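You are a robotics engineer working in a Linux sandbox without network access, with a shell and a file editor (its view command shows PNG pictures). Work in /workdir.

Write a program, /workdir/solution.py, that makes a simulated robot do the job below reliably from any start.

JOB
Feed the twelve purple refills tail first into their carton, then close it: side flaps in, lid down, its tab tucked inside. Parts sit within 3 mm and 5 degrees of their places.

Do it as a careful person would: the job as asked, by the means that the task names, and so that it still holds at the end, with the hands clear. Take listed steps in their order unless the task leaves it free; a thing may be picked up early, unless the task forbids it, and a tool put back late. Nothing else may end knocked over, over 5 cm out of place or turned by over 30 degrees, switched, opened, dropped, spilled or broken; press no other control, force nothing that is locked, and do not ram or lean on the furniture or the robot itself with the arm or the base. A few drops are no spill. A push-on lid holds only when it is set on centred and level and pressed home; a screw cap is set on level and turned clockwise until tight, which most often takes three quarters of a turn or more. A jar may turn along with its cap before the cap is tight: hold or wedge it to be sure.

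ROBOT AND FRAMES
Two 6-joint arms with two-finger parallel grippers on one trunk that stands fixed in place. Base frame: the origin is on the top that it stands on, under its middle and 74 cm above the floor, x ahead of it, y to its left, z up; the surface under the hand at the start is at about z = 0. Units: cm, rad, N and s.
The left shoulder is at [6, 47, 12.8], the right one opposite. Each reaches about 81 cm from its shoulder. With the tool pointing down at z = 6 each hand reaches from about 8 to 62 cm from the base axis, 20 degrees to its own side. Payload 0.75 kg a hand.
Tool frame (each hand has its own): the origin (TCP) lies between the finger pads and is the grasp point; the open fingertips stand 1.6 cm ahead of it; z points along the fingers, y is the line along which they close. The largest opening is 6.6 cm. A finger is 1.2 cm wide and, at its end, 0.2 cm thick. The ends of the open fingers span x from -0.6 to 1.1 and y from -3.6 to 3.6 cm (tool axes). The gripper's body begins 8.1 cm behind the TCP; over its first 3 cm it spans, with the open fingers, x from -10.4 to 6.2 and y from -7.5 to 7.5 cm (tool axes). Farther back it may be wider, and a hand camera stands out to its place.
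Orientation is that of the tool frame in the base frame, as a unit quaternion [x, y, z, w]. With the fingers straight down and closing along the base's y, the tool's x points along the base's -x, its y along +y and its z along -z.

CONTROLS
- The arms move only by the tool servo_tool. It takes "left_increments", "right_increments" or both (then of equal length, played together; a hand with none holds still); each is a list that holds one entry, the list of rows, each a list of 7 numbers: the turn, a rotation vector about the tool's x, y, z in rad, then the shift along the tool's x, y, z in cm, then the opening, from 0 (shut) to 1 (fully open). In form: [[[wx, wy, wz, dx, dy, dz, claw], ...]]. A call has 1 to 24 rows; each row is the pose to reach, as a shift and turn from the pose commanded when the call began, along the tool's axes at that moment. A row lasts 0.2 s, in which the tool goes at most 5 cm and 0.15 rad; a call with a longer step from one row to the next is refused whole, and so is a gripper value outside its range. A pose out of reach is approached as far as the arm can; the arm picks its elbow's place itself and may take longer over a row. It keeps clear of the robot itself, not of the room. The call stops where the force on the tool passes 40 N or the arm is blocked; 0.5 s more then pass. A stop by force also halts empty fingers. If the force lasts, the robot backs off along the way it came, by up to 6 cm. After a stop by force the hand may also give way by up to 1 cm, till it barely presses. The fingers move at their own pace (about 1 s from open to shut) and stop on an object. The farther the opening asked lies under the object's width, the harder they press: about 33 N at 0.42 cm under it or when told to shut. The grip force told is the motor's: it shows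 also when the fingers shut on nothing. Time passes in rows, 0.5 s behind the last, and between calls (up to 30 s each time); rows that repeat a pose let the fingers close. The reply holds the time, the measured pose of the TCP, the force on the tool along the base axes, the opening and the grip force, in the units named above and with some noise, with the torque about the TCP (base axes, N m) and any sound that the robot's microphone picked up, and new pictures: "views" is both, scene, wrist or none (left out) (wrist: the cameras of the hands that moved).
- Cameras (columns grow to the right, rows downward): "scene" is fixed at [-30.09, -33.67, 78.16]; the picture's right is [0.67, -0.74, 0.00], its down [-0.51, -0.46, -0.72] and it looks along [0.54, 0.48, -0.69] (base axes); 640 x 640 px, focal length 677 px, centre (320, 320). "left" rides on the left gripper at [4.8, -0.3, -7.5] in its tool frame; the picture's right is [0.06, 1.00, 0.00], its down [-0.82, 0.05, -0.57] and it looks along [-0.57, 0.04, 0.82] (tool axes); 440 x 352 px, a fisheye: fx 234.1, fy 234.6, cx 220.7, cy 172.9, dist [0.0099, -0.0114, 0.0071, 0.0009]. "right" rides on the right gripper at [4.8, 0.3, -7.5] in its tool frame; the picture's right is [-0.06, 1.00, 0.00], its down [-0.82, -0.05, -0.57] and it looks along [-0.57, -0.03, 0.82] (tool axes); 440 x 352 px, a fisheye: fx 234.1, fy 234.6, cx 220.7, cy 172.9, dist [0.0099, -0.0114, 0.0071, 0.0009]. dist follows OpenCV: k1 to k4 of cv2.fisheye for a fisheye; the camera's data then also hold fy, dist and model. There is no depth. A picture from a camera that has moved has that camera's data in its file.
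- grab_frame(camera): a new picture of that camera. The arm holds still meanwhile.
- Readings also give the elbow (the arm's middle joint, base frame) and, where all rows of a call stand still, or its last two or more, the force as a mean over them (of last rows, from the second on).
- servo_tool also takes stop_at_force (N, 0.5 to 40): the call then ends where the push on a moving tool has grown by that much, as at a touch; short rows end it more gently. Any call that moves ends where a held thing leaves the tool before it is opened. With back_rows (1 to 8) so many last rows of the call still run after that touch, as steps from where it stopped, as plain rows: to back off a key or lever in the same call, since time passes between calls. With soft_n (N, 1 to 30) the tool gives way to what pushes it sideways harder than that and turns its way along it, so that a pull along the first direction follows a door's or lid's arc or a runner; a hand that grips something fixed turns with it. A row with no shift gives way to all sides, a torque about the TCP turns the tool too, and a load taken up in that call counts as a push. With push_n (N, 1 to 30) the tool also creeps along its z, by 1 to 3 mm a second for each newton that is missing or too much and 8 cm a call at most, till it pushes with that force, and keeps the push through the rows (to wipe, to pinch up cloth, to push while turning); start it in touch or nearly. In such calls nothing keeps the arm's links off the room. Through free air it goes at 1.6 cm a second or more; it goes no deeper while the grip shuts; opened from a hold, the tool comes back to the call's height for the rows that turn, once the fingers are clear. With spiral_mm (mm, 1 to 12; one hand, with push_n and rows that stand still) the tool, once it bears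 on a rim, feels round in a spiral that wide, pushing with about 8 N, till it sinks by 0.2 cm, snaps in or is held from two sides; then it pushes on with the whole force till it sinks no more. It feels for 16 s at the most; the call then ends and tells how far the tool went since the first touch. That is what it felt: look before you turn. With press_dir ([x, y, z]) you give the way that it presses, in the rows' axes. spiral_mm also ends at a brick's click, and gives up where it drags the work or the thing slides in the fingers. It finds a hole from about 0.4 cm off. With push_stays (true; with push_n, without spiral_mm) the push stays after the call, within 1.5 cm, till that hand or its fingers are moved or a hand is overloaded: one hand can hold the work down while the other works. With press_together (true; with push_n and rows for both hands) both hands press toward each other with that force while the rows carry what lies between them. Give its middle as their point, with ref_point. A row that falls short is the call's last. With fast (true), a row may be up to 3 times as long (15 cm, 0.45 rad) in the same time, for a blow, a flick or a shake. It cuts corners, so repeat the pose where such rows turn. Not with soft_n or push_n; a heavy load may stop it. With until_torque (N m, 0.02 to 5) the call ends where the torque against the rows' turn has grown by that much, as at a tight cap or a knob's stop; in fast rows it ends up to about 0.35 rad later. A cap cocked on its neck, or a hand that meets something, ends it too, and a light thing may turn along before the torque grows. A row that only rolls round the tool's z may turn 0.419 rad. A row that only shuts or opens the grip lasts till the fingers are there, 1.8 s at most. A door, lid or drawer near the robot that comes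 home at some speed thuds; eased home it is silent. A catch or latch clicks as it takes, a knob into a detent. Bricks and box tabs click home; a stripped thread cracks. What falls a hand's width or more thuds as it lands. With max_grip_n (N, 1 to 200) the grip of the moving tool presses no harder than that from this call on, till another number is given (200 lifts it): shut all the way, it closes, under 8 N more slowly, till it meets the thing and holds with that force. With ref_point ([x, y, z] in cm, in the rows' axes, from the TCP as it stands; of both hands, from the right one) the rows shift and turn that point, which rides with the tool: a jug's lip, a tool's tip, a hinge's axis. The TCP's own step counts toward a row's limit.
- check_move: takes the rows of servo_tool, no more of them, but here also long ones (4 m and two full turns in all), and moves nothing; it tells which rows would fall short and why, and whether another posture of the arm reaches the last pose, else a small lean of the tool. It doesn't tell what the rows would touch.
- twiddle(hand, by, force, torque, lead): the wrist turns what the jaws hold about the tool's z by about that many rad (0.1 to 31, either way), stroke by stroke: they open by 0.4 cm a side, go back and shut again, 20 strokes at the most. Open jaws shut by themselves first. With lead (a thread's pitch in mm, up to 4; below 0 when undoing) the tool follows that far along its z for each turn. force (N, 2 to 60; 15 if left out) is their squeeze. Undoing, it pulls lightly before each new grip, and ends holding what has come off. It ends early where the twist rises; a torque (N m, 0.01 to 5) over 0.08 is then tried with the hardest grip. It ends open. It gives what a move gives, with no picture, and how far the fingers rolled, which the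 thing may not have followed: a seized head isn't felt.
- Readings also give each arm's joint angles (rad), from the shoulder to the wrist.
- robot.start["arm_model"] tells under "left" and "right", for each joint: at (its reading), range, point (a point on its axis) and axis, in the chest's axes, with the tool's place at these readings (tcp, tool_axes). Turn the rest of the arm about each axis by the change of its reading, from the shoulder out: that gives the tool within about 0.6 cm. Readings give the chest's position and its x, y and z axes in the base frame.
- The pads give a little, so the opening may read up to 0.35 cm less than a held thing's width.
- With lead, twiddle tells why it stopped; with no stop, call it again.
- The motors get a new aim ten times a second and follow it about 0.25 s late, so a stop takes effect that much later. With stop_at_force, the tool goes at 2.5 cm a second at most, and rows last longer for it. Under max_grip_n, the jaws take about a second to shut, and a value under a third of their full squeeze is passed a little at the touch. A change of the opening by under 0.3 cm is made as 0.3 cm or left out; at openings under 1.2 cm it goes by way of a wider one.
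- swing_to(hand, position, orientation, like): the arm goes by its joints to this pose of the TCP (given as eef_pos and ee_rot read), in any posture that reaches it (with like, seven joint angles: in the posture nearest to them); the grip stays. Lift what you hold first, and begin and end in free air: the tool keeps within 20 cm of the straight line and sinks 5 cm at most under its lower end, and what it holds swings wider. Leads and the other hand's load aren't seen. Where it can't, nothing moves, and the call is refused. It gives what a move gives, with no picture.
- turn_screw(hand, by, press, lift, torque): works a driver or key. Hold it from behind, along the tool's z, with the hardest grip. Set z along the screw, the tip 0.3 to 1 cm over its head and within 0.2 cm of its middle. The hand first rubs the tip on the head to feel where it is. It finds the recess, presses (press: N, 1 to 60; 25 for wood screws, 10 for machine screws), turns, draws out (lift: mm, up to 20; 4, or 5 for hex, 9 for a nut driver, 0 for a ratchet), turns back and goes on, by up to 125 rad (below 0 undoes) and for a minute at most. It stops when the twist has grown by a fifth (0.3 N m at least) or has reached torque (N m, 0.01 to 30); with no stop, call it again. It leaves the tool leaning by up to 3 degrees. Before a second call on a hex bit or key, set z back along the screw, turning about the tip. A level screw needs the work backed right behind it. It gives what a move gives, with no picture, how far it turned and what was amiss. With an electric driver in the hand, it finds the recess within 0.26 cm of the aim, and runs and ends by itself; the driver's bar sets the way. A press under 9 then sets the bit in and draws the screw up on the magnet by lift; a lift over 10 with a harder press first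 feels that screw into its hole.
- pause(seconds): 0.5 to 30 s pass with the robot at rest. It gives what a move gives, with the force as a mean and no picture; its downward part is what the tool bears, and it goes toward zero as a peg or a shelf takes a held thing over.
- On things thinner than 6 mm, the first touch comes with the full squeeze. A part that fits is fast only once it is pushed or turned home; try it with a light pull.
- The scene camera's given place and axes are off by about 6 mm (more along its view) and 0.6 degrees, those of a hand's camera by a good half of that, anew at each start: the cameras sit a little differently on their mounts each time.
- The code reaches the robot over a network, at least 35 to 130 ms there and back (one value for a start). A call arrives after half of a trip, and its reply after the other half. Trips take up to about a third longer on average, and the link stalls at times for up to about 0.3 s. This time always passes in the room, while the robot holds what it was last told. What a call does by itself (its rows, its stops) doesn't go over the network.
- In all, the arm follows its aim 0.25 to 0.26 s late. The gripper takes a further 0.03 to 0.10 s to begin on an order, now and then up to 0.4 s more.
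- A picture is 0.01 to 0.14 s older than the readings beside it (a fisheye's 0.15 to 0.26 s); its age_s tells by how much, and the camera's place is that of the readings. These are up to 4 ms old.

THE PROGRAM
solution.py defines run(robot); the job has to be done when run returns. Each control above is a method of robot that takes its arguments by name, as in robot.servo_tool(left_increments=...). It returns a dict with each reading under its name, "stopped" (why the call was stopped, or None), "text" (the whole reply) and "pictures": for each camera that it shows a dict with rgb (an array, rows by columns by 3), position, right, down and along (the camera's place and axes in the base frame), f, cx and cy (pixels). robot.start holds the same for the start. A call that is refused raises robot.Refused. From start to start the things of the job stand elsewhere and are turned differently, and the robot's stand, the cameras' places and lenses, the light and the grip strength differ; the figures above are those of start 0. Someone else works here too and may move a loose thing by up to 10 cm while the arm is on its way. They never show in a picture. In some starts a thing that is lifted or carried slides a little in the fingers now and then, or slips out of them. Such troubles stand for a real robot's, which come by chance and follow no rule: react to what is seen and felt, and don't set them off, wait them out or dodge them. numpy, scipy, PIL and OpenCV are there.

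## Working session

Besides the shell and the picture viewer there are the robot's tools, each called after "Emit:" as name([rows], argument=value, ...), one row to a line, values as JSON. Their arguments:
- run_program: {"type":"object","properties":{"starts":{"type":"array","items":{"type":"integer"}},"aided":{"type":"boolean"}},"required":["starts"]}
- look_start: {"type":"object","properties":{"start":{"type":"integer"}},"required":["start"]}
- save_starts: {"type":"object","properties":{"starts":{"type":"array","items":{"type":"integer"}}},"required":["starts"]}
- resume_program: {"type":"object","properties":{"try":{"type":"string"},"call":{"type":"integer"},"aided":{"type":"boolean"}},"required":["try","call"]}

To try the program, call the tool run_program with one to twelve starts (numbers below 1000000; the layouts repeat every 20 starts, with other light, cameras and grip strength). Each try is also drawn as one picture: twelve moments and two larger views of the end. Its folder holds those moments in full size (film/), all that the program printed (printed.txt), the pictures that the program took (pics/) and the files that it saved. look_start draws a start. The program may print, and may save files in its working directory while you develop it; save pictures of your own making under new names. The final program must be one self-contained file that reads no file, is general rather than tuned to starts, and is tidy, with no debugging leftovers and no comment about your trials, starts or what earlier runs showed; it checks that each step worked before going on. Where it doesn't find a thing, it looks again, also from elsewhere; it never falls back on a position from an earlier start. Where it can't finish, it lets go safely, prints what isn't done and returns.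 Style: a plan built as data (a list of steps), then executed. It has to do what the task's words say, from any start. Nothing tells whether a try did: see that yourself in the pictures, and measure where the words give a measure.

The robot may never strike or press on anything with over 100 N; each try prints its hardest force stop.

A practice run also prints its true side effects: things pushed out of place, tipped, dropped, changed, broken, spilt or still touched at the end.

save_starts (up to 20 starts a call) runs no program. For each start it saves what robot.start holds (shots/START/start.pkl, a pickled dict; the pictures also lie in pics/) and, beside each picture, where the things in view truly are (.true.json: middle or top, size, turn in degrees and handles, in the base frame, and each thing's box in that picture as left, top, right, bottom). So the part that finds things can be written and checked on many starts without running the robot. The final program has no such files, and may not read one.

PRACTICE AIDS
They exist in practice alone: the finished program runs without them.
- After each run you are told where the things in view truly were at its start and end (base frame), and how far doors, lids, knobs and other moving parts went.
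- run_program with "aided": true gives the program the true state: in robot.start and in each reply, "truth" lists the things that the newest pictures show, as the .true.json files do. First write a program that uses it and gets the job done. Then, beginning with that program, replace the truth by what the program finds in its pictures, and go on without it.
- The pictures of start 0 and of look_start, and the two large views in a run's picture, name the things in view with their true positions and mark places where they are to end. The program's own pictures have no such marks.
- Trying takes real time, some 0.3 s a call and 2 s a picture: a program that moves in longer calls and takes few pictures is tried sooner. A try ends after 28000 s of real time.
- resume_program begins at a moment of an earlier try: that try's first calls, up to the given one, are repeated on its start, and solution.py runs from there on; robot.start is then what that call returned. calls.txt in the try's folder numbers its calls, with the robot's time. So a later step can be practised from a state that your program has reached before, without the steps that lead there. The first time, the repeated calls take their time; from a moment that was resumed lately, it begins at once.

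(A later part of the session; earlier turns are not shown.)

```bash
cd /workdir; cat src/a_geo.py src/b_board.py src/c_arm.py
```

```text
"""Feeds twelve refills into their carton and closes it.

All poses are given in the frame of the work board: its origin is on the table under the carton,
x points to the lid's hinge, y along the racks, z up. Lengths are in cm.
"""
import copy
from collections import namedtuple
from contextlib import suppress

import cv2
import numpy as np
from scipy.linalg import block_diag
from scipy.ndimage import map_coordinates
from scipy.spatial.distance import cdist
from scipy.spatial.transform import Rotation

# ---------------------------------------------------------------- geometry


def unit(v):
    return np.asarray(v, float) / np.linalg.norm(v)


def turn(rotvec):
    return cv2.Rodrigues(np.asarray(rotvec, float))[0]


def turn_of(R):
    return Rotation.from_matrix(R).as_rotvec()


def axes(z, x):
    z = unit(z)
    x = unit(np.asarray(x, float) - z * np.dot(x, z))
    return np.stack([x, np.cross(z, x), z], 1)


class Camera:
    """A pinhole or fisheye camera at position p with axes R (right, down, along)."""

    def __init__(self, picture):
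        self.rgb = picture["rgb"]
        self.p = np.array(picture["position"], float)
        self.R = axes(picture["along"], picture["right"])
        self.f = np.array([picture["f"], picture.get("fy", picture["f"])], float)
        self.c = np.array([picture["cx"], picture["cy"]], float)
        self.k = np.array(picture["dist"], float) if picture.get("model") == "fisheye" else None

    def at(self, p, R):
        other = copy.copy(self)
        other.p, other.R = p, R
        return other

    def nudged(self, step):
        return self.at(self.p + step[:3], turn(step[3:]) @ self.R)

    def _bulge(self, angle):
        return np.polyval([*self.k[::-1], 1], angle * angle)

    def project(self, points):
        q = (np.asarray(points, float) - self.p) @ self.R
        if self.k is None:
            return q[..., :2] / q[..., 2:] * self.f + self.c
        r = np.linalg.norm(q[..., :2], axis=-1, keepdims=True) + 1e-12
        angle = np.arctan2(r, q[..., 2:])
        return q[..., :2] / r * angle * self._bulge(angle) * self.f + self.c

    def rays(self, pixels):
        m = (np.asarray(pixels, float) - self.c) / self.f
        if self.k is None:
            d = np.concatenate([m, np.ones_like(m[..., :1])], -1)
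        else:
            r = np.linalg.norm(m, axis=-1, keepdims=True) + 1e-12
            angle = r
            for _ in range(5):
                angle = r / self._bulge(angle)
            d = np.concatenate([m / r * np.sin(angle), np.cos(angle)], -1)
        return d @ self.R.T / np.linalg.norm(d, axis=-1, keepdims=True)

    def normals(self, points, tangents):
        """Pixels of points on edges, the edges' normals there, and their pixels per cm."""
        uv = self.project(points)
        t = (self.project(points + 0.02 * tangents) - uv) / 0.02
        scale = np.linalg.norm(t, axis=1) + 1e-9
        return uv, np.stack([-t[:, 1], t[:, 0]], 1) / scale[:, None], scale

    def slopes(self, points, normals):
        """How far points move along their normals in the picture as the camera is nudged."""
        uv = self.project(points)
        return np.stack([((self.nudged(e * 1e-4).project(points) - uv) * normals).sum(1) / 1e-4
                         for e in np.eye(6)], 1)


def sample(image, uv):
    return map_coordinates(image, [uv[..., 1], uv[..., 0]], order=1, mode="nearest")


def blurred(image, sigma=0.7):
    return cv2.GaussianBlur(image.astype(np.float32), (0, 0), sigma)


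def warmth(rgb):
    """Red less blue: high on wood, low on the mat."""
    image = blurred(rgb)
    return image[..., 0] - image[..., 2]


def steepest_rise(image, uv, normals, reach):
    """Offset along each normal of the steepest rise of the image, and its height."""
    s = np.arange(-reach - 1, reach + 1.01, 0.5)
    profile = sample(image, uv[:, None] + s[None, :, None] * normals[:, None])
    rise, s = profile[:, 4:] - profile[:, :-4], s[2:-2]
    j = np.clip((rise * (1 - 0.3 * (s / reach) ** 2)).argmax(1), 1, len(s) - 2)
    a, b, c = (rise[np.arange(len(j)), j + i] for i in (-1, 0, 1))
    return s[j] + 0.5 * np.clip(0.5 * (a - c) / np.minimum(a - 2 * b + c, -1e-6), -1, 1), b


def robust_step(slopes, offsets, scale, stiffness, strain):
    """The step that explains the offsets, outliers aside, against a prior already off by strain."""
    step = np.zeros(slopes.shape[1])
    for _ in range(8):
        w = 1 / (1 + ((offsets - slopes @ step) / scale) ** 2)
        step = np.linalg.solve(slopes.T @ (slopes * w[:, None]) + stiffness,
                               slopes.T @ (w * offsets) - stiffness @ strain)
    return step, offsets - slopes @ step


# ---------------------------------------------------------------- the work board

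RIM, HALF_X = 20.1, 2.27                   # the carton's mouth
LID, TAB = 4.1, 1.3                        # lengths from the creases
LENGTH = 18.0                              # of a refill
RACK, SLOT_FOOT = 6.02, 1.3                # a rack's top, and the floor of its slots
SLOTS = [(x, side * y) for y in (22.5, 18.0, 13.5) for x in (-4.0, 4.0) for side in (1, -1)]

# The mat, the carton's holder and the four racks, as pairs of opposite corners.
BLOCKS = np.array([((-8.37, -26.86, 0.829), (8.37, 26.86, 0.83)),
                   ((-3.83, -4.22, 0.83), (3.83, 4.22, 6.97))]
                  + [((x - 1.62, y - 7.21, 0.83), (x + 1.62, y + 7.21, RACK))
                     for x in (-4, 4) for y in (-18, 18)])
CARTON = [((-2.5, -2.85, 6), (2.5, 2.85, 20.2)), ((-2.1, -3.7, 20), (2.3, 3.7, 22)),
          ((2, -2.8, 20), (3.4, 2.8, 22.5)), ((3, -2.8, 21.5), (5.3, 2.8, 25))]
EDGE_NOISE = 1.5                           # px, allowing for errors that neighbours share
EDGE_BIAS = 0.48                           # px by which wood bleeds into the mat


def block_edges(step):
    """Points along all edges of the blocks, their directions and their blocks' numbers."""
    rows = []
    for i, (low, high) in enumerate(BLOCKS):
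        for a in range(3):
            u, v = (a + 1) % 3, (a + 2) % 3
            n = max(1, int((high[a] - low[a]) / step))
            for pu in (low[u], high[u]):
                for pv in (low[v], high[v]):
                    part = np.zeros((n, 7))
                    part[:, a] = low[a] + (high[a] - low[a]) * (np.arange(n) + 0.5) / n
                    part[:, u], part[:, v], part[:, 3 + a], part[:, 6] = pu, pv, 1, i
                    rows.append(part)
    rows = np.concatenate(rows)
    return rows[:, :3], rows[:, 3:6], rows[:, 6].astype(int)


EDGES = block_edges(0.6)


def first_hit(origin, rays, boxes):
    """The number of the box that each ray meets first (-1: none), and the distance."""
    d = np.where(abs(rays) < 1e-9, 1e-9, rays)[:, None, :]
    a, b = (boxes[None, :, 0] - origin) / d, (boxes[None, :, 1] - origin) / d
    near, far = np.minimum(a, b).max(-1), np.maximum(a, b).min(-1)
    t = np.where((near < far) & (near > 0), near, 1e3)
    return np.where(t.min(1) < 1e3, t.argmin(1), -1), t.min(1)


def solids(slots):
    """The blocks and all that stands on them and may hide them."""
    refills = [((x - 0.3, y - 1.45, 6), (x + 0.3, y + 1.45, 19.4)) for x, y in slots]
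    return np.concatenate([BLOCKS, np.array(CARTON + refills, float)])


def outline(camera, slots, free):
    """Edge points at which wood borders on the mat in this view, with normals toward the wood."""
    points, tangents, block = EDGES
    low, high = BLOCKS[block, 0], BLOCKS[block, 1]
    facing = ((points <= low + 1e-6) & (camera.p < low)) | ((points >= high - 1e-6) & (camera.p > high))
    uv, n, scale = camera.normals(points, tangents)
    keep = np.where(block == 0, points[:, 2] >= high[:, 2] - 1e-6, facing.sum(1) == 1)
    keep &= ((points - camera.p) @ camera.R[:, 2] > 1) & (scale > 0.6)
    keep &= ((uv > 4) & (uv < np.array(free.shape[::-1]) - 5)).all(1) & (sample(free, uv) > 0.5)
    points, uv, n, block, facing = points[keep], uv[keep], n[keep], block[keep], facing[keep]
    ahead, behind = (first_hit(camera.p, camera.rays(uv + s * n), solids(slots))[0] for s in (2.5, -2.5))
    keep = (ahead == 0) != (behind == 0)
    keep &= np.where(ahead == 0, behind, ahead) == np.where(block == 0, -1, block)
    n = n * np.where(ahead == 0, -1, 1)[:, None]
    inward = camera.rays(uv + 2 * n)
    beside = camera.p + inward * first_hit(camera.p, inward, BLOCKS)[1][:, None]
    keep &= (block == 0) | ((abs(beside - points) * facing).sum(1) < 0.01)
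    return points[keep], uv[keep], n[keep]


def contrast(image, free, uv, normals, gap):
    """Mean rise of the image across many candidate outlines at once."""
    def pick(source, q):
        return source[np.clip(q[..., 1] + 0.5, 0, source.shape[0] - 1).astype(int),
                      np.clip(q[..., 0] + 0.5, 0, source.shape[1] - 1).astype(int)]
    rise = pick(image, uv + gap * normals) - pick(image, uv - gap * normals)
    limit = 0.5 * np.ptp(np.percentile(image, [10, 90]))
    return (np.clip(rise, -limit, limit) * pick(free, uv)).mean(-1)


def aim(camera, slots, free, span):
    """Turns the camera, by up to span degrees about each axis, onto the board's outline."""
    points, uv, n = (a[::2] for a in outline(camera, slots, np.ones_like(free)))
    if len(points) < 20:
        return camera
    steps = np.radians(np.arange(-span, span + 0.01, 1.0))
    grid = np.array([(a, b, c) for a in steps for b in steps for c in steps[::2]])
    flow = np.stack([(camera.nudged(np.r_[0, 0, 0, camera.R @ e * 0.02]).project(points) - uv) / 0.02
                     for e in np.eye(3)], -1)
    score = contrast(blurred(warmth(camera.rgb), 1.5), free, uv + np.einsum("nij,gj->gni", flow, grid), n, 3)
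    return camera.nudged(np.r_[0, 0, 0, camera.R @ grid[score.argmax()]])


def fit_board(camera, slots, free, prior, stiffness):
    """The camera laid onto the outline, the share of it that matches, and how firmly it holds."""
    image = warmth(camera.rgb)
    for reach in (8, 5, 3, 2, 2, 2):
        points, uv, n = outline(camera, slots, free)
        if len(points) < 40:
            return camera, 0.0, None
        offset, rise = steepest_rise(image, uv, n, reach)
        good = rise > max(2.0, 0.25 * np.percentile(rise, 75))
        strain = np.r_[camera.p - prior.p, turn_of(camera.R @ prior.R.T)]
        slopes = camera.slopes(points[good], n[good])
        step, rest = robust_step(slopes, offset[good] - EDGE_BIAS, max(0.5, reach / 4), stiffness, strain)
        camera = camera.nudged(step)
    slopes = slopes[abs(rest) < 0.7]
    return camera, len(slopes) / len(points), slopes.T @ slopes


def find_board(camera, slots, known=None):
    """The scene camera placed in the board's frame, or None. Known is where it was placed last."""
    free = np.ones(camera.rgb.shape[:2], np.float32)
    image = blurred(warmth(camera.rgb), 2.5)
    middle = np.array([24.0, 0, 0])
    shifts = np.array([(x, y, 0) for x in np.arange(-16, 16.1) for y in np.arange(-20, 20.1)])
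    guesses = []
    for yaw in np.radians(np.arange(-30, 31, 3)):
        R = turn([0, 0, yaw])
        view = camera.at(R.T @ (camera.p - middle), R.T @ camera.R)
        points, _, n = (a[::2] for a in outline(view, slots, free))
        if len(points) > 20:
            score = contrast(image, free, view.project(points + (shifts @ R)[:, None]), n, 4)
            guesses.append((score.max(), view.at(view.p - shifts[score.argmax()] @ R, view.R)))
    views = [view for _, view in sorted(guesses, key=lambda guess: -guess[0])[:3]]
    if known is not None:
        views.append(camera.at(known.p, known.R))
    fits = [fit_board(view, slots, free, view, np.diag([0.1] * 3 + [30.0] * 3)) for view in views]
    view, match, _ = max(fits, key=lambda fit: fit[1], default=(None, 0, None))
    return view if match > 0.45 else None


def board_frame(camera, view):
    """The board's origin and axes in the base frame, from one camera placed in both frames."""
    R = camera.R @ view.R.T
    origin = camera.p - R @ view.p
    ray = unit(origin - camera.p)
    return origin - ray * origin[2] / ray[2], turn([0, 0, turn_of(R)[2]])


def colours(camera, points):
    """The picture's colours at a grid of points."""
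    uv = camera.project(points).astype(np.float32)
    return cv2.remap(blurred(camera.rgb, 0.6), uv[..., 0], uv[..., 1], cv2.INTER_LINEAR)


def swing_of(view, head, up):
    """The turn about x by which a refill hangs out of line, from its stripes; None where none shows."""
    angles = np.radians(np.arange(-15, 15.01, 0.25))
    down, across = np.meshgrid(np.arange(5, 17, 0.15), np.arange(-2.2, 2.21, 0.1), indexing="ij")
    stripes = []
    for angle in angles:
        u = turn([angle, 0, 0]) @ up
        face = np.log(colours(view, head - down[..., None] * u + across[..., None] * np.cross(u, [1, 0, 0])) + 8)
        stripes.append(abs(np.median(np.diff(face, axis=1), axis=0)).sum() / 3)
    return angles[np.argmax(stripes)] if max(stripes) > 1.4 else None


def at_rim(x, y):
    return np.stack(np.broadcast_arrays(x, y, RIM), -1)


def patch(camera, xs, ys):
    """The colour of a rectangle at the height of the rim, relative to that of the mat."""
    here, mat = (np.median(colours(camera, at_rim(np.linspace(*x, 8)[:, None], np.linspace(*y, 8))), axis=(0, 1))
                 for x, y in ((xs, ys), ((-0.5, 0.5), (4.8, 5.5))))
    return (here + 1) / (mat + 1)


def lid_angle(camera):
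    """How far the lid stands open, in degrees. Seen from above, a raised lid widens from its hinge."""
    if patch(camera, (-1, 1.5), (-2, 1)).mean() < 1.7:
        return 90.0
    x = np.arange(-1.5, 2.1, 0.06)
    start, slope = (a.reshape(-1, 1) for a in np.meshgrid(np.arange(1.3, 3.2, 0.02), np.arange(-0.1, 0.6, 0.005)))
    y = start + slope * (HALF_X - x)
    width = widening = 0
    for side in (1, -1):
        inner, outer = (np.sqrt(colours(camera, at_rim(x, side * (y + gap)))) for gap in (-0.06, 0.06))
        best = np.linalg.norm((outer - inner).mean(1), axis=-1).argmax()
        width, widening = width + start[best, 0], widening + slope[best, 0]
    return np.degrees(np.arctan2(widening * (camera.p[2] - RIM), width + widening * (HALF_X - camera.p[0])))


def flap_shows(camera, side):
    """Whether, seen from above, plain card lies beside the mouth where the bluish mat should show."""
    red, _, blue = patch(camera, (0.6, 1.4), (3.25 * side, 3.5 * side))
    return red > 1.14 * blue

# ---------------------------------------------------------------- the arms

OPENING = 6.6
# A finger's outline as its hand's camera sees it, wide open, in the tool frame.
FINGER = np.array([[1.852, 5.299, -3.171], [0.858, 3.332, 1.637], [-0.105, 3.286, 1.532], [-2.067, 3.772, -4.5]])
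TIP = np.array([-0.1, 0, 1.55])            # the lowest corner of the shut fingers
POSTURE = [0.8, -0.4, 0, 2.0, 0.5, 0.9, 2.3]
DEAD_BAND = np.array([4, 8, 5.5, 3.5, 3.5, 3.5]) * 1e-3   # rad that a joint trails its aim by friction
SAG = 1.0                  # by which a hand hangs under its aim


class Trouble(Exception):
    """A step could not be done."""


class Dropped(Trouble):
    """The refill has left the fingers."""


def fit_fingers(given, brightness):
    """A hand camera laid onto the outline of its open fingers, and the share of the worse one that matches."""
    points, tangents = [], []
    for side in (1, -1):
        corners = FINGER * [1, side, 1]
        for i, (first, last, count) in enumerate([(0.05, 0.92, 14), (0.25, 0.75, 5), (0.04, 0.95, 24)]):
            edge = corners[i + 1] - corners[i]
            points += [corners[i] + t * edge for t in np.linspace(first, last, count)]
            tangents += [side * unit(edge)] * count
    points, tangents = np.array(points), np.array(tangents)
    stiffness = np.diag(1 / np.array([0.9, 0.9, 1.2, 0.0105, 0.0105, 0.0105]) ** 2)
    strain = np.zeros(6)
    for reach in (20, 12, 6, 3, 2):
        camera = given.nudged(strain)
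        uv, n, _ = camera.normals(points, tangents)
        offset, rise = steepest_rise(np.sqrt(brightness), uv, n, reach)
        good = rise > 0.3 * np.median(rise)
        step, rest = robust_step(camera.slopes(points[good], n[good]), offset[good],
                                 max(0.5, reach / 5), stiffness, strain)
        strain = strain + step
    good[good] = abs(rest) < 0.7
    return given.nudged(strain), good.reshape(2, -1).mean(1).min()


def past_fingers(mount, width):
    """1 where a hand's camera sees past its own fingers, else 0."""
    height, breadth = mount.rgb.shape[:2]
    free = np.ones((height, breadth), np.uint8)
    for side, far in ((1, breadth + 50), (-1, -50)):
        a, b, c, d = (FINGER - [0, (OPENING - width) / 2, 0]) * [1, side, 1]
        uv = mount.project([a, (a + b) / 2, b, c, d, d + 0.45 * (d - c)])
        corners = np.vstack([[far, uv[0, 1] - 12], uv[0] - [0, 10], uv[1:],
                             [uv[-1, 0], height + 50], [far, height + 50]])
        cv2.fillPoly(free, [np.round(corners).astype(np.int32)], 0)
    return cv2.erode(free, np.ones((9, 9), np.uint8)).astype(np.float32)


class Offsets:
    """How far a hand truly is from its readings (a shift and a turn, base frame).

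    This is a smooth function of the hand's pose, learnt from all its pictures as a Gaussian
    process. The board may drift meanwhile; its age counts how far it may have done so.
    """

    SPREAD = np.diag(np.array([1.2, 1.2, 1.2, 0.05, 0.05, 0.05]) ** 2)
    DRIFT = np.diag(np.array([0.01, 0.01, 0, 0, 0, 0.0002]) ** 2)

    def __init__(self):
        self.seen, self.firmness, self.pull = np.zeros((0, 13)), [], []
        self.weights, self.gain = np.zeros(0), np.zeros((0, 0))

    @staticmethod
    def key(p, R, age):
        return np.r_[p / 40, R.ravel() / 1.8, age][None]

    def kernel(self, a, b):
        d = cdist(a[:, :12], b[:, :12])
        smooth = 1 + np.exp(-d * d / 2) + 0.003 * np.exp(-3 * d)
        return np.kron(smooth, self.SPREAD) + np.kron(np.minimum.outer(a[:, 12], b[:, 12]), self.DRIFT)

    def mean(self, key):
        return self.kernel(key, self.seen) @ self.weights

    def doubt(self, key):
        k = self.kernel(key, self.seen)
        return self.kernel(key, key) - k @ self.gain @ k.T

    def learn(self, key, offset, firmness):
        """Takes in the offset that a picture gave when weighed against what was known."""
        self.pull.append(firmness @ offset + np.linalg.solve(self.doubt(key), offset - self.mean(key)))
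        self.firmness.append(firmness)
        self.seen = np.vstack([self.seen, key])
        firm = block_diag(*self.firmness)
        inverse = np.linalg.inv(np.eye(len(firm)) + firm @ self.kernel(self.seen, self.seen))
        self.weights, self.gain = inverse @ np.concatenate(self.pull), inverse @ firm


class Arm:
    """One arm, steered in the board's frame. Its camera tells how far the readings are off."""

    def __init__(self, cell, name):
        self.cell, self.name = cell, name
        self.side = 1 if name == "left" else -1
        start = cell.robot.start
        self.model = {key: np.array(value) for key, value in start["arm_model"][name].items()}
        camera, (p, R) = Camera(start["pictures"][name]), self.reading()
        self.given = self.mount = camera.at(R.T @ (camera.p - p), R.T @ camera.R)
        self.brightest = blurred(camera.rgb).mean(2)
        self.offsets = Offsets()
        self.aim, self.slack, self.opening = self.reading(), np.zeros(6), OPENING
        self.meant = None          # where the last move led, had nothing held the tool back
        self.load = None

    def reading(self):
        state = self.cell.state
        return (np.array(state[self.name + "_eef_pos"], float),
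                Rotation.from_quat(state[self.name + "_ee_rot"]).as_matrix())

    def width(self):
        return self.cell.state[self.name + "_grip_width"]

    def joints(self):
        return np.array(self.cell.state[self.name + "_joint angles"], float)

    def pose(self):
        """Where the tool truly is on the board."""
        p, R = self.reading()
        offset = self.offsets.mean(Offsets.key(p, R, self.cell.age))
        return self.cell.axes.T @ (p + offset[:3] - self.cell.origin), self.cell.axes.T @ turn(offset[3:]) @ R

    def as_read(self, p, R):
        """What the readings are where the tool truly is at this pose on the board."""
        true = read = self.cell.origin + self.cell.axes @ p, self.cell.axes @ R
        for _ in range(3):
            offset = self.offsets.mean(Offsets.key(*read, self.cell.age))
            read = true[0] - offset[:3], turn(-offset[3:]) @ true[1]
        return read

    def tilted(self, tilt, roll=0.0):
        """Fingers closing along x, leaning by tilt toward this arm, their ends swung to +x by roll."""
        s, c = np.sin(np.radians(tilt)), np.cos(np.radians(tilt))
        return turn([0, -np.radians(roll), 0]) @ axes([0, -self.side * s, -c], [0, -self.side * c, s])

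    def jacobian(self, joints):
        model, R, t, lines = self.model, np.eye(3), np.zeros(3), []
        for axis, point, angle in zip(model["axis"], model["point"], joints - model["at"]):
            lines.append((R @ axis, R @ point + t))
            step = turn(axis * angle)
            t, R = t + R @ (point - step @ point), R @ step
        tcp = R @ model["tcp"] + t
        return np.array([np.r_[np.cross(a, tcp - o), a] for a, o in lines if a.any()]).T

    def aims(self, start, way, speed, least=1):
        """Aims that lead the tool from start (as read) along the way, each joint's friction allowed for."""
        joints = self.joints()
        driven = self.model["axis"].any(1)
        p, R = start
        lead, lead_turn, slack = self.aim[0] - p, self.aim[1] @ R.T, self.slack
        for goal, goal_R in (self.as_read(*pose) for pose in way):
            step = np.r_[goal - p, turn_of(goal_R @ R.T)]
            count = max(least, int(max(np.linalg.norm(step[:3]) / speed, np.linalg.norm(step[3:]) / 0.1)) + 1)
            for _ in range(count):
                p, R = p + step[:3] / count, turn(step[3:] / count) @ R
                J = self.jacobian(joints)
                change = np.linalg.lstsq(J, step / count, rcond=1e-4)[0]
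                joints[driven] += change
                slack = np.where(abs(change) * count > 0.001, DEAD_BAND * np.sign(change), slack)
                extra = J @ (slack - self.slack)
                yield p + lead + extra[:3], turn(extra[3:]) @ lead_turn @ R, slack

    def play(self, aims, openings=None, **options):
        """Sends the aims, with an opening in cm for each; False where card sliding off a finger cut that short."""
        steps = list(zip(aims, openings or [self.opening] * len(aims)))
        for i in range(0, len(steps), 24):
            p0, R0 = self.aim
            part = steps[i:i + 24]
            rows = [np.r_[turn_of(R0.T @ R), R0.T @ (p - p0), opening / OPENING].tolist() for (p, R, _), opening in part]
            stopped = self.cell.call("servo_tool", **{self.name + "_increments": [rows]}, **options)["stopped"]
            (p, R, self.slack), self.opening = part[-1]
            self.aim = self.reading() if stopped else (p, R)
            if stopped:
                self.meant = self.pose()
                if "held thing" not in stopped:
                    raise Trouble(stopped)
                if self.load is not None:
                    raise Dropped("the refill has slipped out")
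                arm = self.cell.arms["left" if "left hand" in stopped else "right"]
                arm.aim = p, R = arm.reading()
                arm.play([(p + [0, 0, SAG], R, arm.slack)] * 2)
                return False
        return True

    def move(self, *way, speed=2.5, opening=None, **options):
        """Goes through the poses (position, axes) at speed cm a row."""
        if opening is not None:
            self.opening = opening
        aims = list(self.aims(self.reading(), way, speed))
        self.meant = way[-1]
        if not self.play(aims + aims[-1:], **options):
            self.move(way[-1], speed=speed)

    def glide(self, pose, opening=0.0, pressing=False, **options):
        """Goes slowly to the pose, the opening in step. A pressing tool does not make up for its lag."""
        aims = list(self.aims(self.as_read(*self.meant) if pressing else self.reading(), [pose], 1.0, 6))
        openings = np.linspace(self.opening, opening, len(aims) + 1)[1:].tolist()
        self.meant = pose
        if not self.play(aims + aims[-1:], openings + [opening], **options):
            self.move(pose, speed=0.5)

    def miss(self, pose):
        """How far the tool is from the pose, in cm, a turn counted at 15 cm from it."""
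        p, R = self.pose()
        return max(np.linalg.norm(p - pose[0]), 15 * np.linalg.norm(turn_of(pose[1] @ R.T)))

    def settle(self, pose, within=0.12, tries=3):
        for _ in range(tries):
            if self.miss(pose) < within:
                break
            self.move(pose, speed=1.5)
        self.meant = pose

    def creep(self, point, goal):
        """Edges a point of the tool frame to an x and y by shoulder and elbow, which slip least."""
        for _ in range(16):
            p, R = self.pose()
            gap = goal - (p + R @ point)[:2]
            if abs(gap).max() < 0.07:
                break
            J = self.jacobian(self.joints())[:, [0, 2]]
            motion = self.cell.axes.T @ (J[:3] + np.cross(J[3:].T, self.reading()[1] @ point).T)
            change = np.linalg.solve(motion[:2], gap)
            change = np.where(abs(change) > 0.001, np.clip(change, -0.003, 0.003), 0)
            slack = self.slack.copy()
            slack[[0, 2]] = np.where(change, DEAD_BAND[[0, 2]] * np.sign(change), slack[[0, 2]])
            step = J @ (change + 0.3 * (slack - self.slack)[[0, 2]])
            self.play([(self.aim[0] + step[:3], turn(step[3:]) @ self.aim[1], slack)] * 2)

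    def grip(self, opening, rows=4, **options):
        self.opening = opening
        self.play([(*self.aim, self.slack)] * rows, **options)

    def swing(self, pose):
        p, R = self.as_read(*pose)
        self.cell.call("swing_to", hand=self.name, position=p.tolist(), like=POSTURE,
                       orientation=Rotation.from_matrix(R).as_quat().tolist())
        self.cell.call("pause", seconds=1)
        self.aim, self.slack = (p, R), np.zeros(6)

    def calibrate(self):
        """Finds how the camera sits on the hand. Only the fingers stay dark in all pictures."""
        self.brightest = np.maximum(self.brightest, blurred(self.camera().rgb).mean(2))
        self.mount, match = fit_fingers(self.given, self.brightest)
        if match < 0.7:
            raise Trouble(f"the {self.name} hand's camera does not make out its fingers")

    def camera(self):
        """A new picture, placed on the board by the readings."""
        p, R = self.pose()
        return Camera(self.cell.picture(self.name)).at(p + R @ self.mount.p, R @ self.mount.R)

    def locate(self):
        """Corrects the readings by a picture of the board; returns the camera, or None."""
        cell, guess = self.cell, self.camera()
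        p, R = self.reading()
        key, free = Offsets.key(p, R, cell.age), past_fingers(self.mount, self.width())
        to_nudge = np.kron(np.eye(2), cell.axes.T)
        to_nudge[:3, 3:] = cell.axes.T @ np.cross(np.eye(3), R @ self.mount.p).T
        doubt = to_nudge @ self.offsets.doubt(key) @ to_nudge.T
        span = min(9, int(np.degrees(3 * np.sqrt(doubt.diagonal()[3:].max()))))
        start = aim(guess, cell.slots, free, span) if span > 1 else guess
        camera, match, firmness = fit_board(start, cell.slots, free, guess, EDGE_NOISE ** 2 * np.linalg.inv(doubt))
        if match < 0.6:
            return None
        true_R = cell.axes @ camera.R @ self.mount.R.T
        offset = np.r_[cell.origin + cell.axes @ camera.p - true_R @ self.mount.p - p, turn_of(true_R @ R.T)]
        self.offsets.learn(key, offset, to_nudge.T @ firmness @ to_nudge / EDGE_NOISE ** 2)
        cell.age += 1
        return camera

    def look(self):
        """Like locate, for places where the hand must not go on unless it has seen the board."""
        camera = self.locate() or self.locate()
        if camera is None:
            raise Trouble(f"the {self.name} hand's camera does not find the board")
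        return camera


class Cell:
    """The robot, its newest readings and what is known of the board."""

    def __init__(self, robot):
        self.robot, self.state = robot, dict(robot.start)
        self.origin, self.axes, self.view = np.zeros(3), np.eye(3), None
        self.slots, self.age = list(SLOTS), 0
        self.arms = {name: Arm(self, name) for name in ("left", "right")}

    def call(self, control, **arguments):
        reply = getattr(self.robot, control)(**arguments)
        self.state.update(reply)
        return reply

    def picture(self, camera):
        return self.call("grab_frame", camera=camera)["pictures"][camera]

    def survey(self):
        """A new scene picture placed in the board's frame, which follows the board where that has moved."""
        camera, known = Camera(self.picture("scene")), self.view
        view = find_board(camera, self.slots, known)
        if view is None:
            return known and camera.at(known.p, known.R)
        ends = np.array([[0, 22, 6], [0, -22, 6]])
        moved = known is not None and abs(view.project(ends) - known.project(ends)).max() > 2.5
        if known is None or moved:
            self.view, (self.origin, self.axes) = view, board_frame(camera, view)
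        if moved:
            self.age += 2500
            raise Trouble("the board has moved")
        return view
```

```bash
cd /workdir; cat src/d_job.py
```

```text
# ---------------------------------------------------------------- getting ready

STEEP, FLAT = 40, 68       # degrees by which the fingers lean from straight down


def steep(arm, x, y, z):
    """A pose with y counted toward the arm's own side."""
    return np.array([x, y * arm.side, z], float), arm.tilted(STEEP)


def park(arm):
    arm.move(steep(arm, 0, 25, 29), opening=OPENING)


def find_work(cell, attempt):
    if cell.survey() is None:
        for arm in cell.arms.values():
            arm.move((np.array([30 - 6 * attempt, arm.side * (26 + 6 * attempt), 36]), arm.pose()[1]))
        raise Trouble("the board is not in view")


def take_posture(cell, attempt):
    """Brings each hand over its own racks, in the posture in which it works."""
    for arm in cell.arms.values():
        p, R = arm.pose()
        arm.move((np.array([8, arm.side * max(22, abs(p[1])), 33]), R))
    for arm in cell.arms.values():
        view = steep(arm, 0, 20 - 3 * attempt, 30 + attempt)
        arm.swing(view)
        arm.calibrate()
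        arm.locate()
        arm.settle(view, 0.3)
        arm.look()
    for arm in cell.arms.values():
        park(arm)


def learn_offsets(cell, attempt, hand):
    """Looks at the board from where the hand will let a refill go, and from where it will hold one up."""
    arm = cell.arms[hand]
    arm.move(steep(arm, 0, 10, 29), steep(arm, -1, -1, 27))
    arm.look()
    arm.move(steep(arm, -1, -1, 38.5))
    arm.look()
    park(arm)


# ---------------------------------------------------------------- the refills

GRASP = 18.0               # the height at which a refill is taken from its rack
CARRY = 22.8               # the height at which a refill's tail travels
LEAN = 2.1                 # degrees by which a refill is set down leaning toward the hinge


class Load:
    """A refill that hangs by its head in an arm's fingers: its tail and its axis in the tool frame."""

    def __init__(self, arm, slot):
        self.arm, self.slot = arm, slot
        p, R = arm.pose()
        self.tail = R.T @ (np.array([*slot, SLOT_FOOT]) - p) * [1, 0, 1]
        self.up = unit(R[2] * [1, 0, 1])

    def where(self):
        p, R = self.arm.pose()
        return p + R @ self.tail, R @ self.up

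    def pose(self, tail, lean=0.0):
        R = turn([0, np.radians(lean), 0]) @ axes([0, 0, 1], [0, 1, 0]) @ axes(self.up, self.arm.tilted(STEEP)[1]).T
        return np.asarray(tail, float) - R @ self.tail, R

    def bring(self, goal, within, tries, speed, lean=0.0):
        for _ in range(tries):
            tail, up = self.where()
            if (abs(tail - goal) < within).all() and abs(up[:2] - [np.radians(lean), 0]).max() < 0.011:
                break
            self.arm.move(self.pose(goal, lean), speed=speed)

    def inspect(self, view):
        """Checks in a scene picture that the refill is there and hangs as it was taken."""
        tail, up = self.where()
        angle = swing_of(view, tail + LENGTH * up, up)
        if angle is None and self.arm.width() < 0.08:
            raise Dropped("the fingers hold no refill")
        if angle is not None and abs(angle) > np.radians(3.5):
            swung = turn(self.arm.pose()[1][0] * [0, angle, 0])
            self.tail, self.up = swung @ self.tail, swung @ self.up
            raise Trouble("the refill has swung in the fingers")


def pick(arm):
    """Draws the outermost refill on the arm's side out of its rack."""
    slot = next((slot for slot in arm.cell.slots if slot[1] * arm.side > 0), None)
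    if slot is None:
        raise Trouble("no refill is left in the racks on this side")
    x, y = slot[0], abs(slot[1])
    over, head = steep(arm, x, y + 0.6, 22.3), steep(arm, x, y + 0.6, GRASP)
    arm.move(steep(arm, x, y, 26), over, opening=2.6)
    arm.cell.survey()
    arm.look()
    arm.settle(over, 0.3, 1)
    arm.move(head, speed=1.2)
    arm.settle(head, 0.15, 2)
    arm.look()
    arm.grip(0, 5)
    arm.load = Load(arm, slot)
    arm.cell.slots.remove(slot)
    p, R = arm.pose()
    arm.move((p + [0, 0, 6], R), speed=1.2)


def enter(load, x, y):
    """Carries the refill over the flap, and dips its tail into the mouth at x and y."""
    arm = load.arm
    here = load.where()[0]
    arm.move(load.pose([*here[:2], CARRY]))
    arm.move(load.pose([x, np.clip(here[1], -7, 7), CARRY]), load.pose([x, y, CARRY]))
    arm.move(load.pose([x, y, RIM + 1.4]), speed=1)
    view = arm.cell.survey()
    arm.look()
    load.inspect(view)
    load.bring([x, y, RIM + 0.8], [0.15, 0.2, 0.6], 6, 1)
    arm.move(load.pose([x, y, RIM - 1.8]), speed=0.5)
    if load.where()[0][2] > RIM - 1.1:
        arm.move(load.pose(load.where()[0] - [0, 0, 0.8]), speed=0.5)
    if load.where()[0][2] > RIM - 1.0:
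        raise Trouble("the refill's tail has caught at the mouth")


def lower(load, x, y, height):
    """Slides the refill down in front of the others, and sets its tail over x and y."""
    arm = load.arm
    mouth, low, out = load.where()[0][0], max(x - 0.4, -2.1), np.sign(y)
    middle = mouth + (low - mouth) * (0.5 if low < mouth else 0.3)
    arm.move(load.pose([mouth, 0.9 * out, 17]), load.pose([middle, 1.05 * out, 14], 0.5),
             load.pose([low, 1.1 * out, 8], 1.3), load.pose([low, 1.1 * out, height + 0.9], LEAN), speed=0.8)
    arm.locate()
    load.bring([max(x - 0.25, -2.1), 1.1 * out, height], [0.25, 0.2, 0.3], 3, 0.4, LEAN)
    if load.where()[0][2] > height + 1:
        raise Trouble("the refill does not slide down")
    arm.creep(load.tail, [x, y])


def let_go(arm, tight):
    """Opens a little and draws off. A refill that a tight place holds up is taken again and pushed down."""
    arm.load = None
    arm.grip(0.8)
    p, R = arm.pose()
    if tight:
        arm.grip(0)
        arm.move((p - [0, 0, 0.9], R), speed=0.5)
        arm.grip(0.8)
    arm.move((p + [0, 0, 2.5], R), speed=1)
    arm.move(steep(arm, 0.3, 0, 26), opening=5.3)
    arm.locate()
    arm.move(steep(arm, 0, 12, 27))


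def feed(cell, attempt, hand, mouth, place, height):
    """One refill from its rack to its place, which is in the row across from the hand."""
    arm = cell.arms[hand]
    for other in cell.arms.values():
        if other is not arm and abs(other.pose()[0][1]) < 22:
            park(other)
    try:
        if arm.load is None:
            pick(arm)
        enter(arm.load, max(mouth - 0.3 * attempt, -1.8), -0.6 * arm.side)
    except Dropped:
        cell.slots.insert(0, arm.load.slot)
        arm.load = None
        raise
    with suppress(Dropped):        # from here on, it can only fall into the carton
        lower(arm.load, place, -1.22 * arm.side, height)
    let_go(arm, tight=place < -1.9)


# ---------------------------------------------------------------- the closure

PINCH = 4.45               # the opening that stands the tab upright under the lid


def fingertip(arm, R, x, y, height, opening):
    """The pose that has the front finger's lowest corner at x and y, and that high over the rim."""
    across = R[:, 1] * np.sign(R[0, 1])
    return np.array([x, y * arm.side, RIM + height]) + across * opening / 2 - R @ TIP, R


def flat(arm, x, y, height, opening=0.0, twist=10):
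    """Fingers that come from the side, twisted so that the back one is the higher."""
    return fingertip(arm, arm.tilted(FLAT) @ turn([0, 0, np.radians(twist) * arm.side]), x, y, height, opening)


def astride(arm, x, height, opening, roll):
    """Fingers astride the lid, rolled so that the back one reaches down to the carton's wall."""
    return fingertip(arm, arm.tilted(STEEP, -roll), x, 0, height, opening)


def stand_by(arm):
    arm.move((np.array([0, 14 * arm.side, 27]), arm.tilted(FLAT)), opening=OPENING)


def view_from_above(arm):
    arm.move(steep(arm, 0, -1, 27), opening=OPENING)
    return arm.look()


def fold_flap(cell, attempt, hand, x, opening, twist):
    """Sweeps the flap on the hand's side inward with the front finger, which stays on it."""
    arm = cell.arms[hand]
    stand_by(arm)
    cell.survey()
    arm.look()
    arm.move(flat(arm, -3, 6, 2, OPENING, twist))
    arm.locate()
    outside, bent, down = (flat(arm, x, y, height, opening, twist) for y, height in ((5, 1.3), (2.3, 1.3), (1.4, 0.55)))
    arm.move(outside, opening=opening)
    arm.locate()
    arm.settle(outside)
    arm.move(bent, speed=0.5)
    arm.move(down, speed=0.5)
    arm.locate()
    arm.settle(down)
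    if np.linalg.norm(arm.pose()[0] - down[0]) > 0.7:
        raise Trouble("the finger has not got onto the flap")


def meet_lid(arm):
    """Comes from behind the half-shut lid and leans on it."""
    arm.move(flat(arm, 1.9, 4, 3.4), opening=0)
    arm.move(flat(arm, 1.7, 1.2, 3.3))
    arm.settle(flat(arm, 1.7, 1.2, 3.3))
    arm.glide(flat(arm, 0.1, 1.2, 2.3), pressing=True)


def lid_under(arm):
    """The angle, in degrees, of a lid that leans against the arm's fingertips."""
    p, R = arm.pose()
    x, _, z = p + R @ TIP
    return np.degrees(np.arctan2(z - RIM - 0.33, 2.65 - x))


def press_lid(arm, depth):
    """Presses until the lid lies flat, and takes the hand away."""
    for extra in (0, 0.5, 1):
        arm.glide(flat(arm, -1.2, 1.2, depth - extra), pressing=True)
        if lid_under(arm) < 1.8:
            break
    arm.glide(flat(arm, -1.2, 1.2, 3), pressing=True)
    stand_by(arm)


def lower_lid(cell, attempt):
    """The left hand's back finger draws the lid over the flaps; the right hand then presses it flat."""
    left, right = cell.arms.values()
    for x, opening, twist in ((-0.6, 4.0, 20), (-0.7, 3.0, 24), (-0.9, 2.1, 24)):
        left.glide(flat(left, x, 1.4, 0.55, opening, twist), opening)
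    right.move(flat(right, -0.9, 2.8, 0.9), speed=0.5)
    right.move(flat(right, -0.9, 5, 1.5), speed=1)
    meet_lid(right)
    left.move(flat(left, -0.9, 3, 0.8, 2.8, 24), opening=2.8, speed=0.5)
    left.move(flat(left, -1.2, 5.5, 1.2, 2.8, 24), speed=1)
    right.glide(flat(right, -0.7, 1.2, 1.4), pressing=True)
    press_lid(right, 0.1)
    left.move(steep(left, 0, 7, 27))
    camera = view_from_above(left)
    if lid_angle(camera) > 62 or flap_shows(camera, 1) or flap_shows(camera, -1):
        raise Trouble("the lid does not lie over both flaps")


def hold_lid(arm, height):
    """Holds the lid ajar under the fingertips."""
    arm.move(flat(arm, -3, 6, 3.4, OPENING), opening=OPENING)
    arm.locate()
    meet_lid(arm)
    arm.glide(flat(arm, -0.8, 1.2, height), pressing=True)
    arm.locate()
    arm.settle(flat(arm, -0.8, 1.2, height))


def pinch_tab(arm, holder, overlap):
    """Squeezes gently from the tab's edge to the back wall, while the holder lets the crease rise.

    The front finger reaches down past a straight tab's edge by overlap, so that its pad takes it.
    """
    above = astride(arm, -3.65, 3.8, OPENING, 15)
    arm.move((above[0] + [0, 4 * arm.side, 0.6], above[1]))
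    arm.locate()
    arm.move(above)
    arm.locate()
    arm.settle(above)
    lid = np.radians(lid_under(holder))
    height = np.clip(LID * np.sin(lid) + TAB * np.sin(lid - 0.21) - overlap, 0.5, 1.3)
    beside = astride(arm, -3.55, height, OPENING, 15)
    arm.move(beside, speed=0.8)
    arm.locate()
    arm.settle(beside)
    arm.glide(astride(arm, -2.85, height - 0.15, 5.4, 15), 5.4, pressing=True, max_grip_n=5)
    arm.glide(astride(arm, -2.3, 0.6, PINCH, 13), PINCH, pressing=True)
    for _ in range(4):
        if arm.width() > PINCH + 0.3 and lid_under(holder) < 28:
            p, R = holder.pose()
            holder.move((p + [0, 0, 0.3], R), speed=0.3)
            arm.grip(PINCH, 6)
    if arm.width() > PINCH + 0.3:
        raise Trouble("the tab does not fold")
    arm.glide(astride(arm, -2.1, 0.35, PINCH, 11), PINCH, max_grip_n=1.5)


def sink_tab(arm, pincher):
    """Lowers the lid until the pinched tab has entered behind the front wall; the pinch then lets go."""
    if lid_under(arm) > 31:
        raise Trouble("the lid stands too high to be pressed")
    arm.glide(flat(arm, -1.0, 1.2, 0.3))
    if lid_under(arm) > 14:
        pincher.grip(PINCH + 0.32)
        arm.glide(flat(arm, -1.0, 1.2, 0), pressing=True)
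    if lid_under(arm) > 16:
        raise Trouble("the lid does not go down")
    pincher.glide(astride(pincher, -2.5, 1.5, 5.4, 12), 5.4, pressing=True)
    pincher.move(steep(pincher, 0, 4, 26), opening=OPENING, max_grip_n=200)


def tuck_tab(cell, attempt):
    """The right hand holds the lid ajar, the left pinches the tab under, and the right presses both home."""
    left, right = cell.arms.values()
    height, overlap = (1.4, 0.5) if attempt % 4 == 0 else (1.5, 0.9)     # a tab that was bent before hangs lower
    tucked = attempt > 0 and lid_angle(view_from_above(left)) < 10
    left.move(steep(left, 0, 12, 28), opening=OPENING)
    cell.survey()
    hold_lid(right, height)
    if not tucked:
        pinch_tab(left, right, overlap)
        sink_tab(right, left)
    press_lid(right, -0.3)
    cell.call("pause", seconds=2)
    if lid_angle(view_from_above(left)) > 4:
        raise Trouble("the lid does not stay down, so its tab is not home")


def clear_hands(cell, attempt):
    for arm in cell.arms.values():
        park(arm)


# ---------------------------------------------------------------- the plan

Step = namedtuple("Step", "words action arguments tries")

# The carton fills from the hinge forward, the two rows taking turns to go first.
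# Each refill: the hand, the x at which it enters, the x of its tail, and the height it is let go at.
REFILLS = [(("left", "right", "right", "left")[n % 4], min(-0.2, 0.22 - 0.17 * n),
            min(1.0, 1.15 - 0.59 * (n // 2) - 0.2 * (n % 2)), 5.6 if n < 4 else 5.1) for n in range(12)]

PLAN = [
    Step("find the board", find_work, (), 4),
    Step("bring the hands over the racks", take_posture, (), 3),
    Step("sight the carton with the left hand", learn_offsets, ("left",), 3),
    Step("sight the carton with the right hand", learn_offsets, ("right",), 3),
    *(Step(f"feed refill {n + 1}", feed, refill, 5) for n, refill in enumerate(REFILLS)),
    Step("fold in the right flap", fold_flap, ("right", -0.9, 0.0, 10), 3),
    Step("fold in the left flap", fold_flap, ("left", -0.6, OPENING, 16), 3),
    Step("bring the lid down", lower_lid, (), 1),
    Step("tuck in the tab", tuck_tab, (), 8),
    Step("clear the hands", clear_hands, (), 2),
]


def withdraw(arm):
    """Lifts the hand straight up, clear of the work; an empty hand first loosens its fingers."""
    p, R = arm.pose()
    if arm.load is None:
        arm.grip(min(OPENING, arm.width() + 1), max_grip_n=200)
        lifted = p + [0, 0, max(0.0, 27 - p[2])]
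        arm.move((lifted, R), (lifted + [0, 5 * arm.side * (abs(p[1]) < 10), 0], R), speed=1)
    else:
        arm.move((p + [0, 0, max(0.0, CARRY - arm.load.where()[0][2])], R), speed=1)


def put_back(arm):
    """Stands the refill in hand in its rack again. The fingers open only once its tail is in the slot."""
    load = arm.load
    here, (x, y) = load.where()[0], load.slot
    arm.move(*(load.pose([*spot, CARRY]) for spot in ((-1, here[1]), (-1, 7 * arm.side), (x, y))))
    for dx, dy in ((0, 0), (0, 0.3), (0, -0.3), (0.2, 0), (-0.2, 0), (0, 0.6), (0, -0.6)):
        arm.move(load.pose([x + dx, y + dy, RACK + 3]), speed=1.2)
        arm.locate()
        load.bring([x + dx, y + dy, RACK + 0.7], [0.1, 0.12, 0.4], 6, 0.6)
        arm.move(load.pose([x + dx, y + dy, RACK - 1.5]), speed=0.4)
        if load.where()[0][2] < RACK - 0.8:
            arm.move(load.pose([x, y, SLOT_FOOT + 0.5]), speed=0.5)
            arm.load = None
            break
    withdraw(arm)


def carry_out(cell, step):
    """Tries a step until it has worked; False where it never does."""
    for attempt in range(step.tries):
        try:
            step.action(cell, attempt, *step.arguments)
            return True
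        except (Trouble, cell.robot.Refused) as trouble:
            print(f"{step.words}: {trouble}")
        for arm in reversed(cell.arms.values()):
            if arm.name in step.arguments or not step.arguments:
                with suppress(Trouble, cell.robot.Refused):
                    withdraw(arm)
    return False


def run(robot):
    cell = Cell(robot)
    for number, step in enumerate(PLAN):
        if not carry_out(cell, step):
            for arm in cell.arms.values():
                with suppress(Trouble, robot.Refused):
                    withdraw(arm)
                    if arm.load is not None:
                        put_back(arm)
            print("Not done:", "; ".join(left.words for left in PLAN[number:]))
            return
    print("Done: twelve refills are in the carton, and it is closed.")
```

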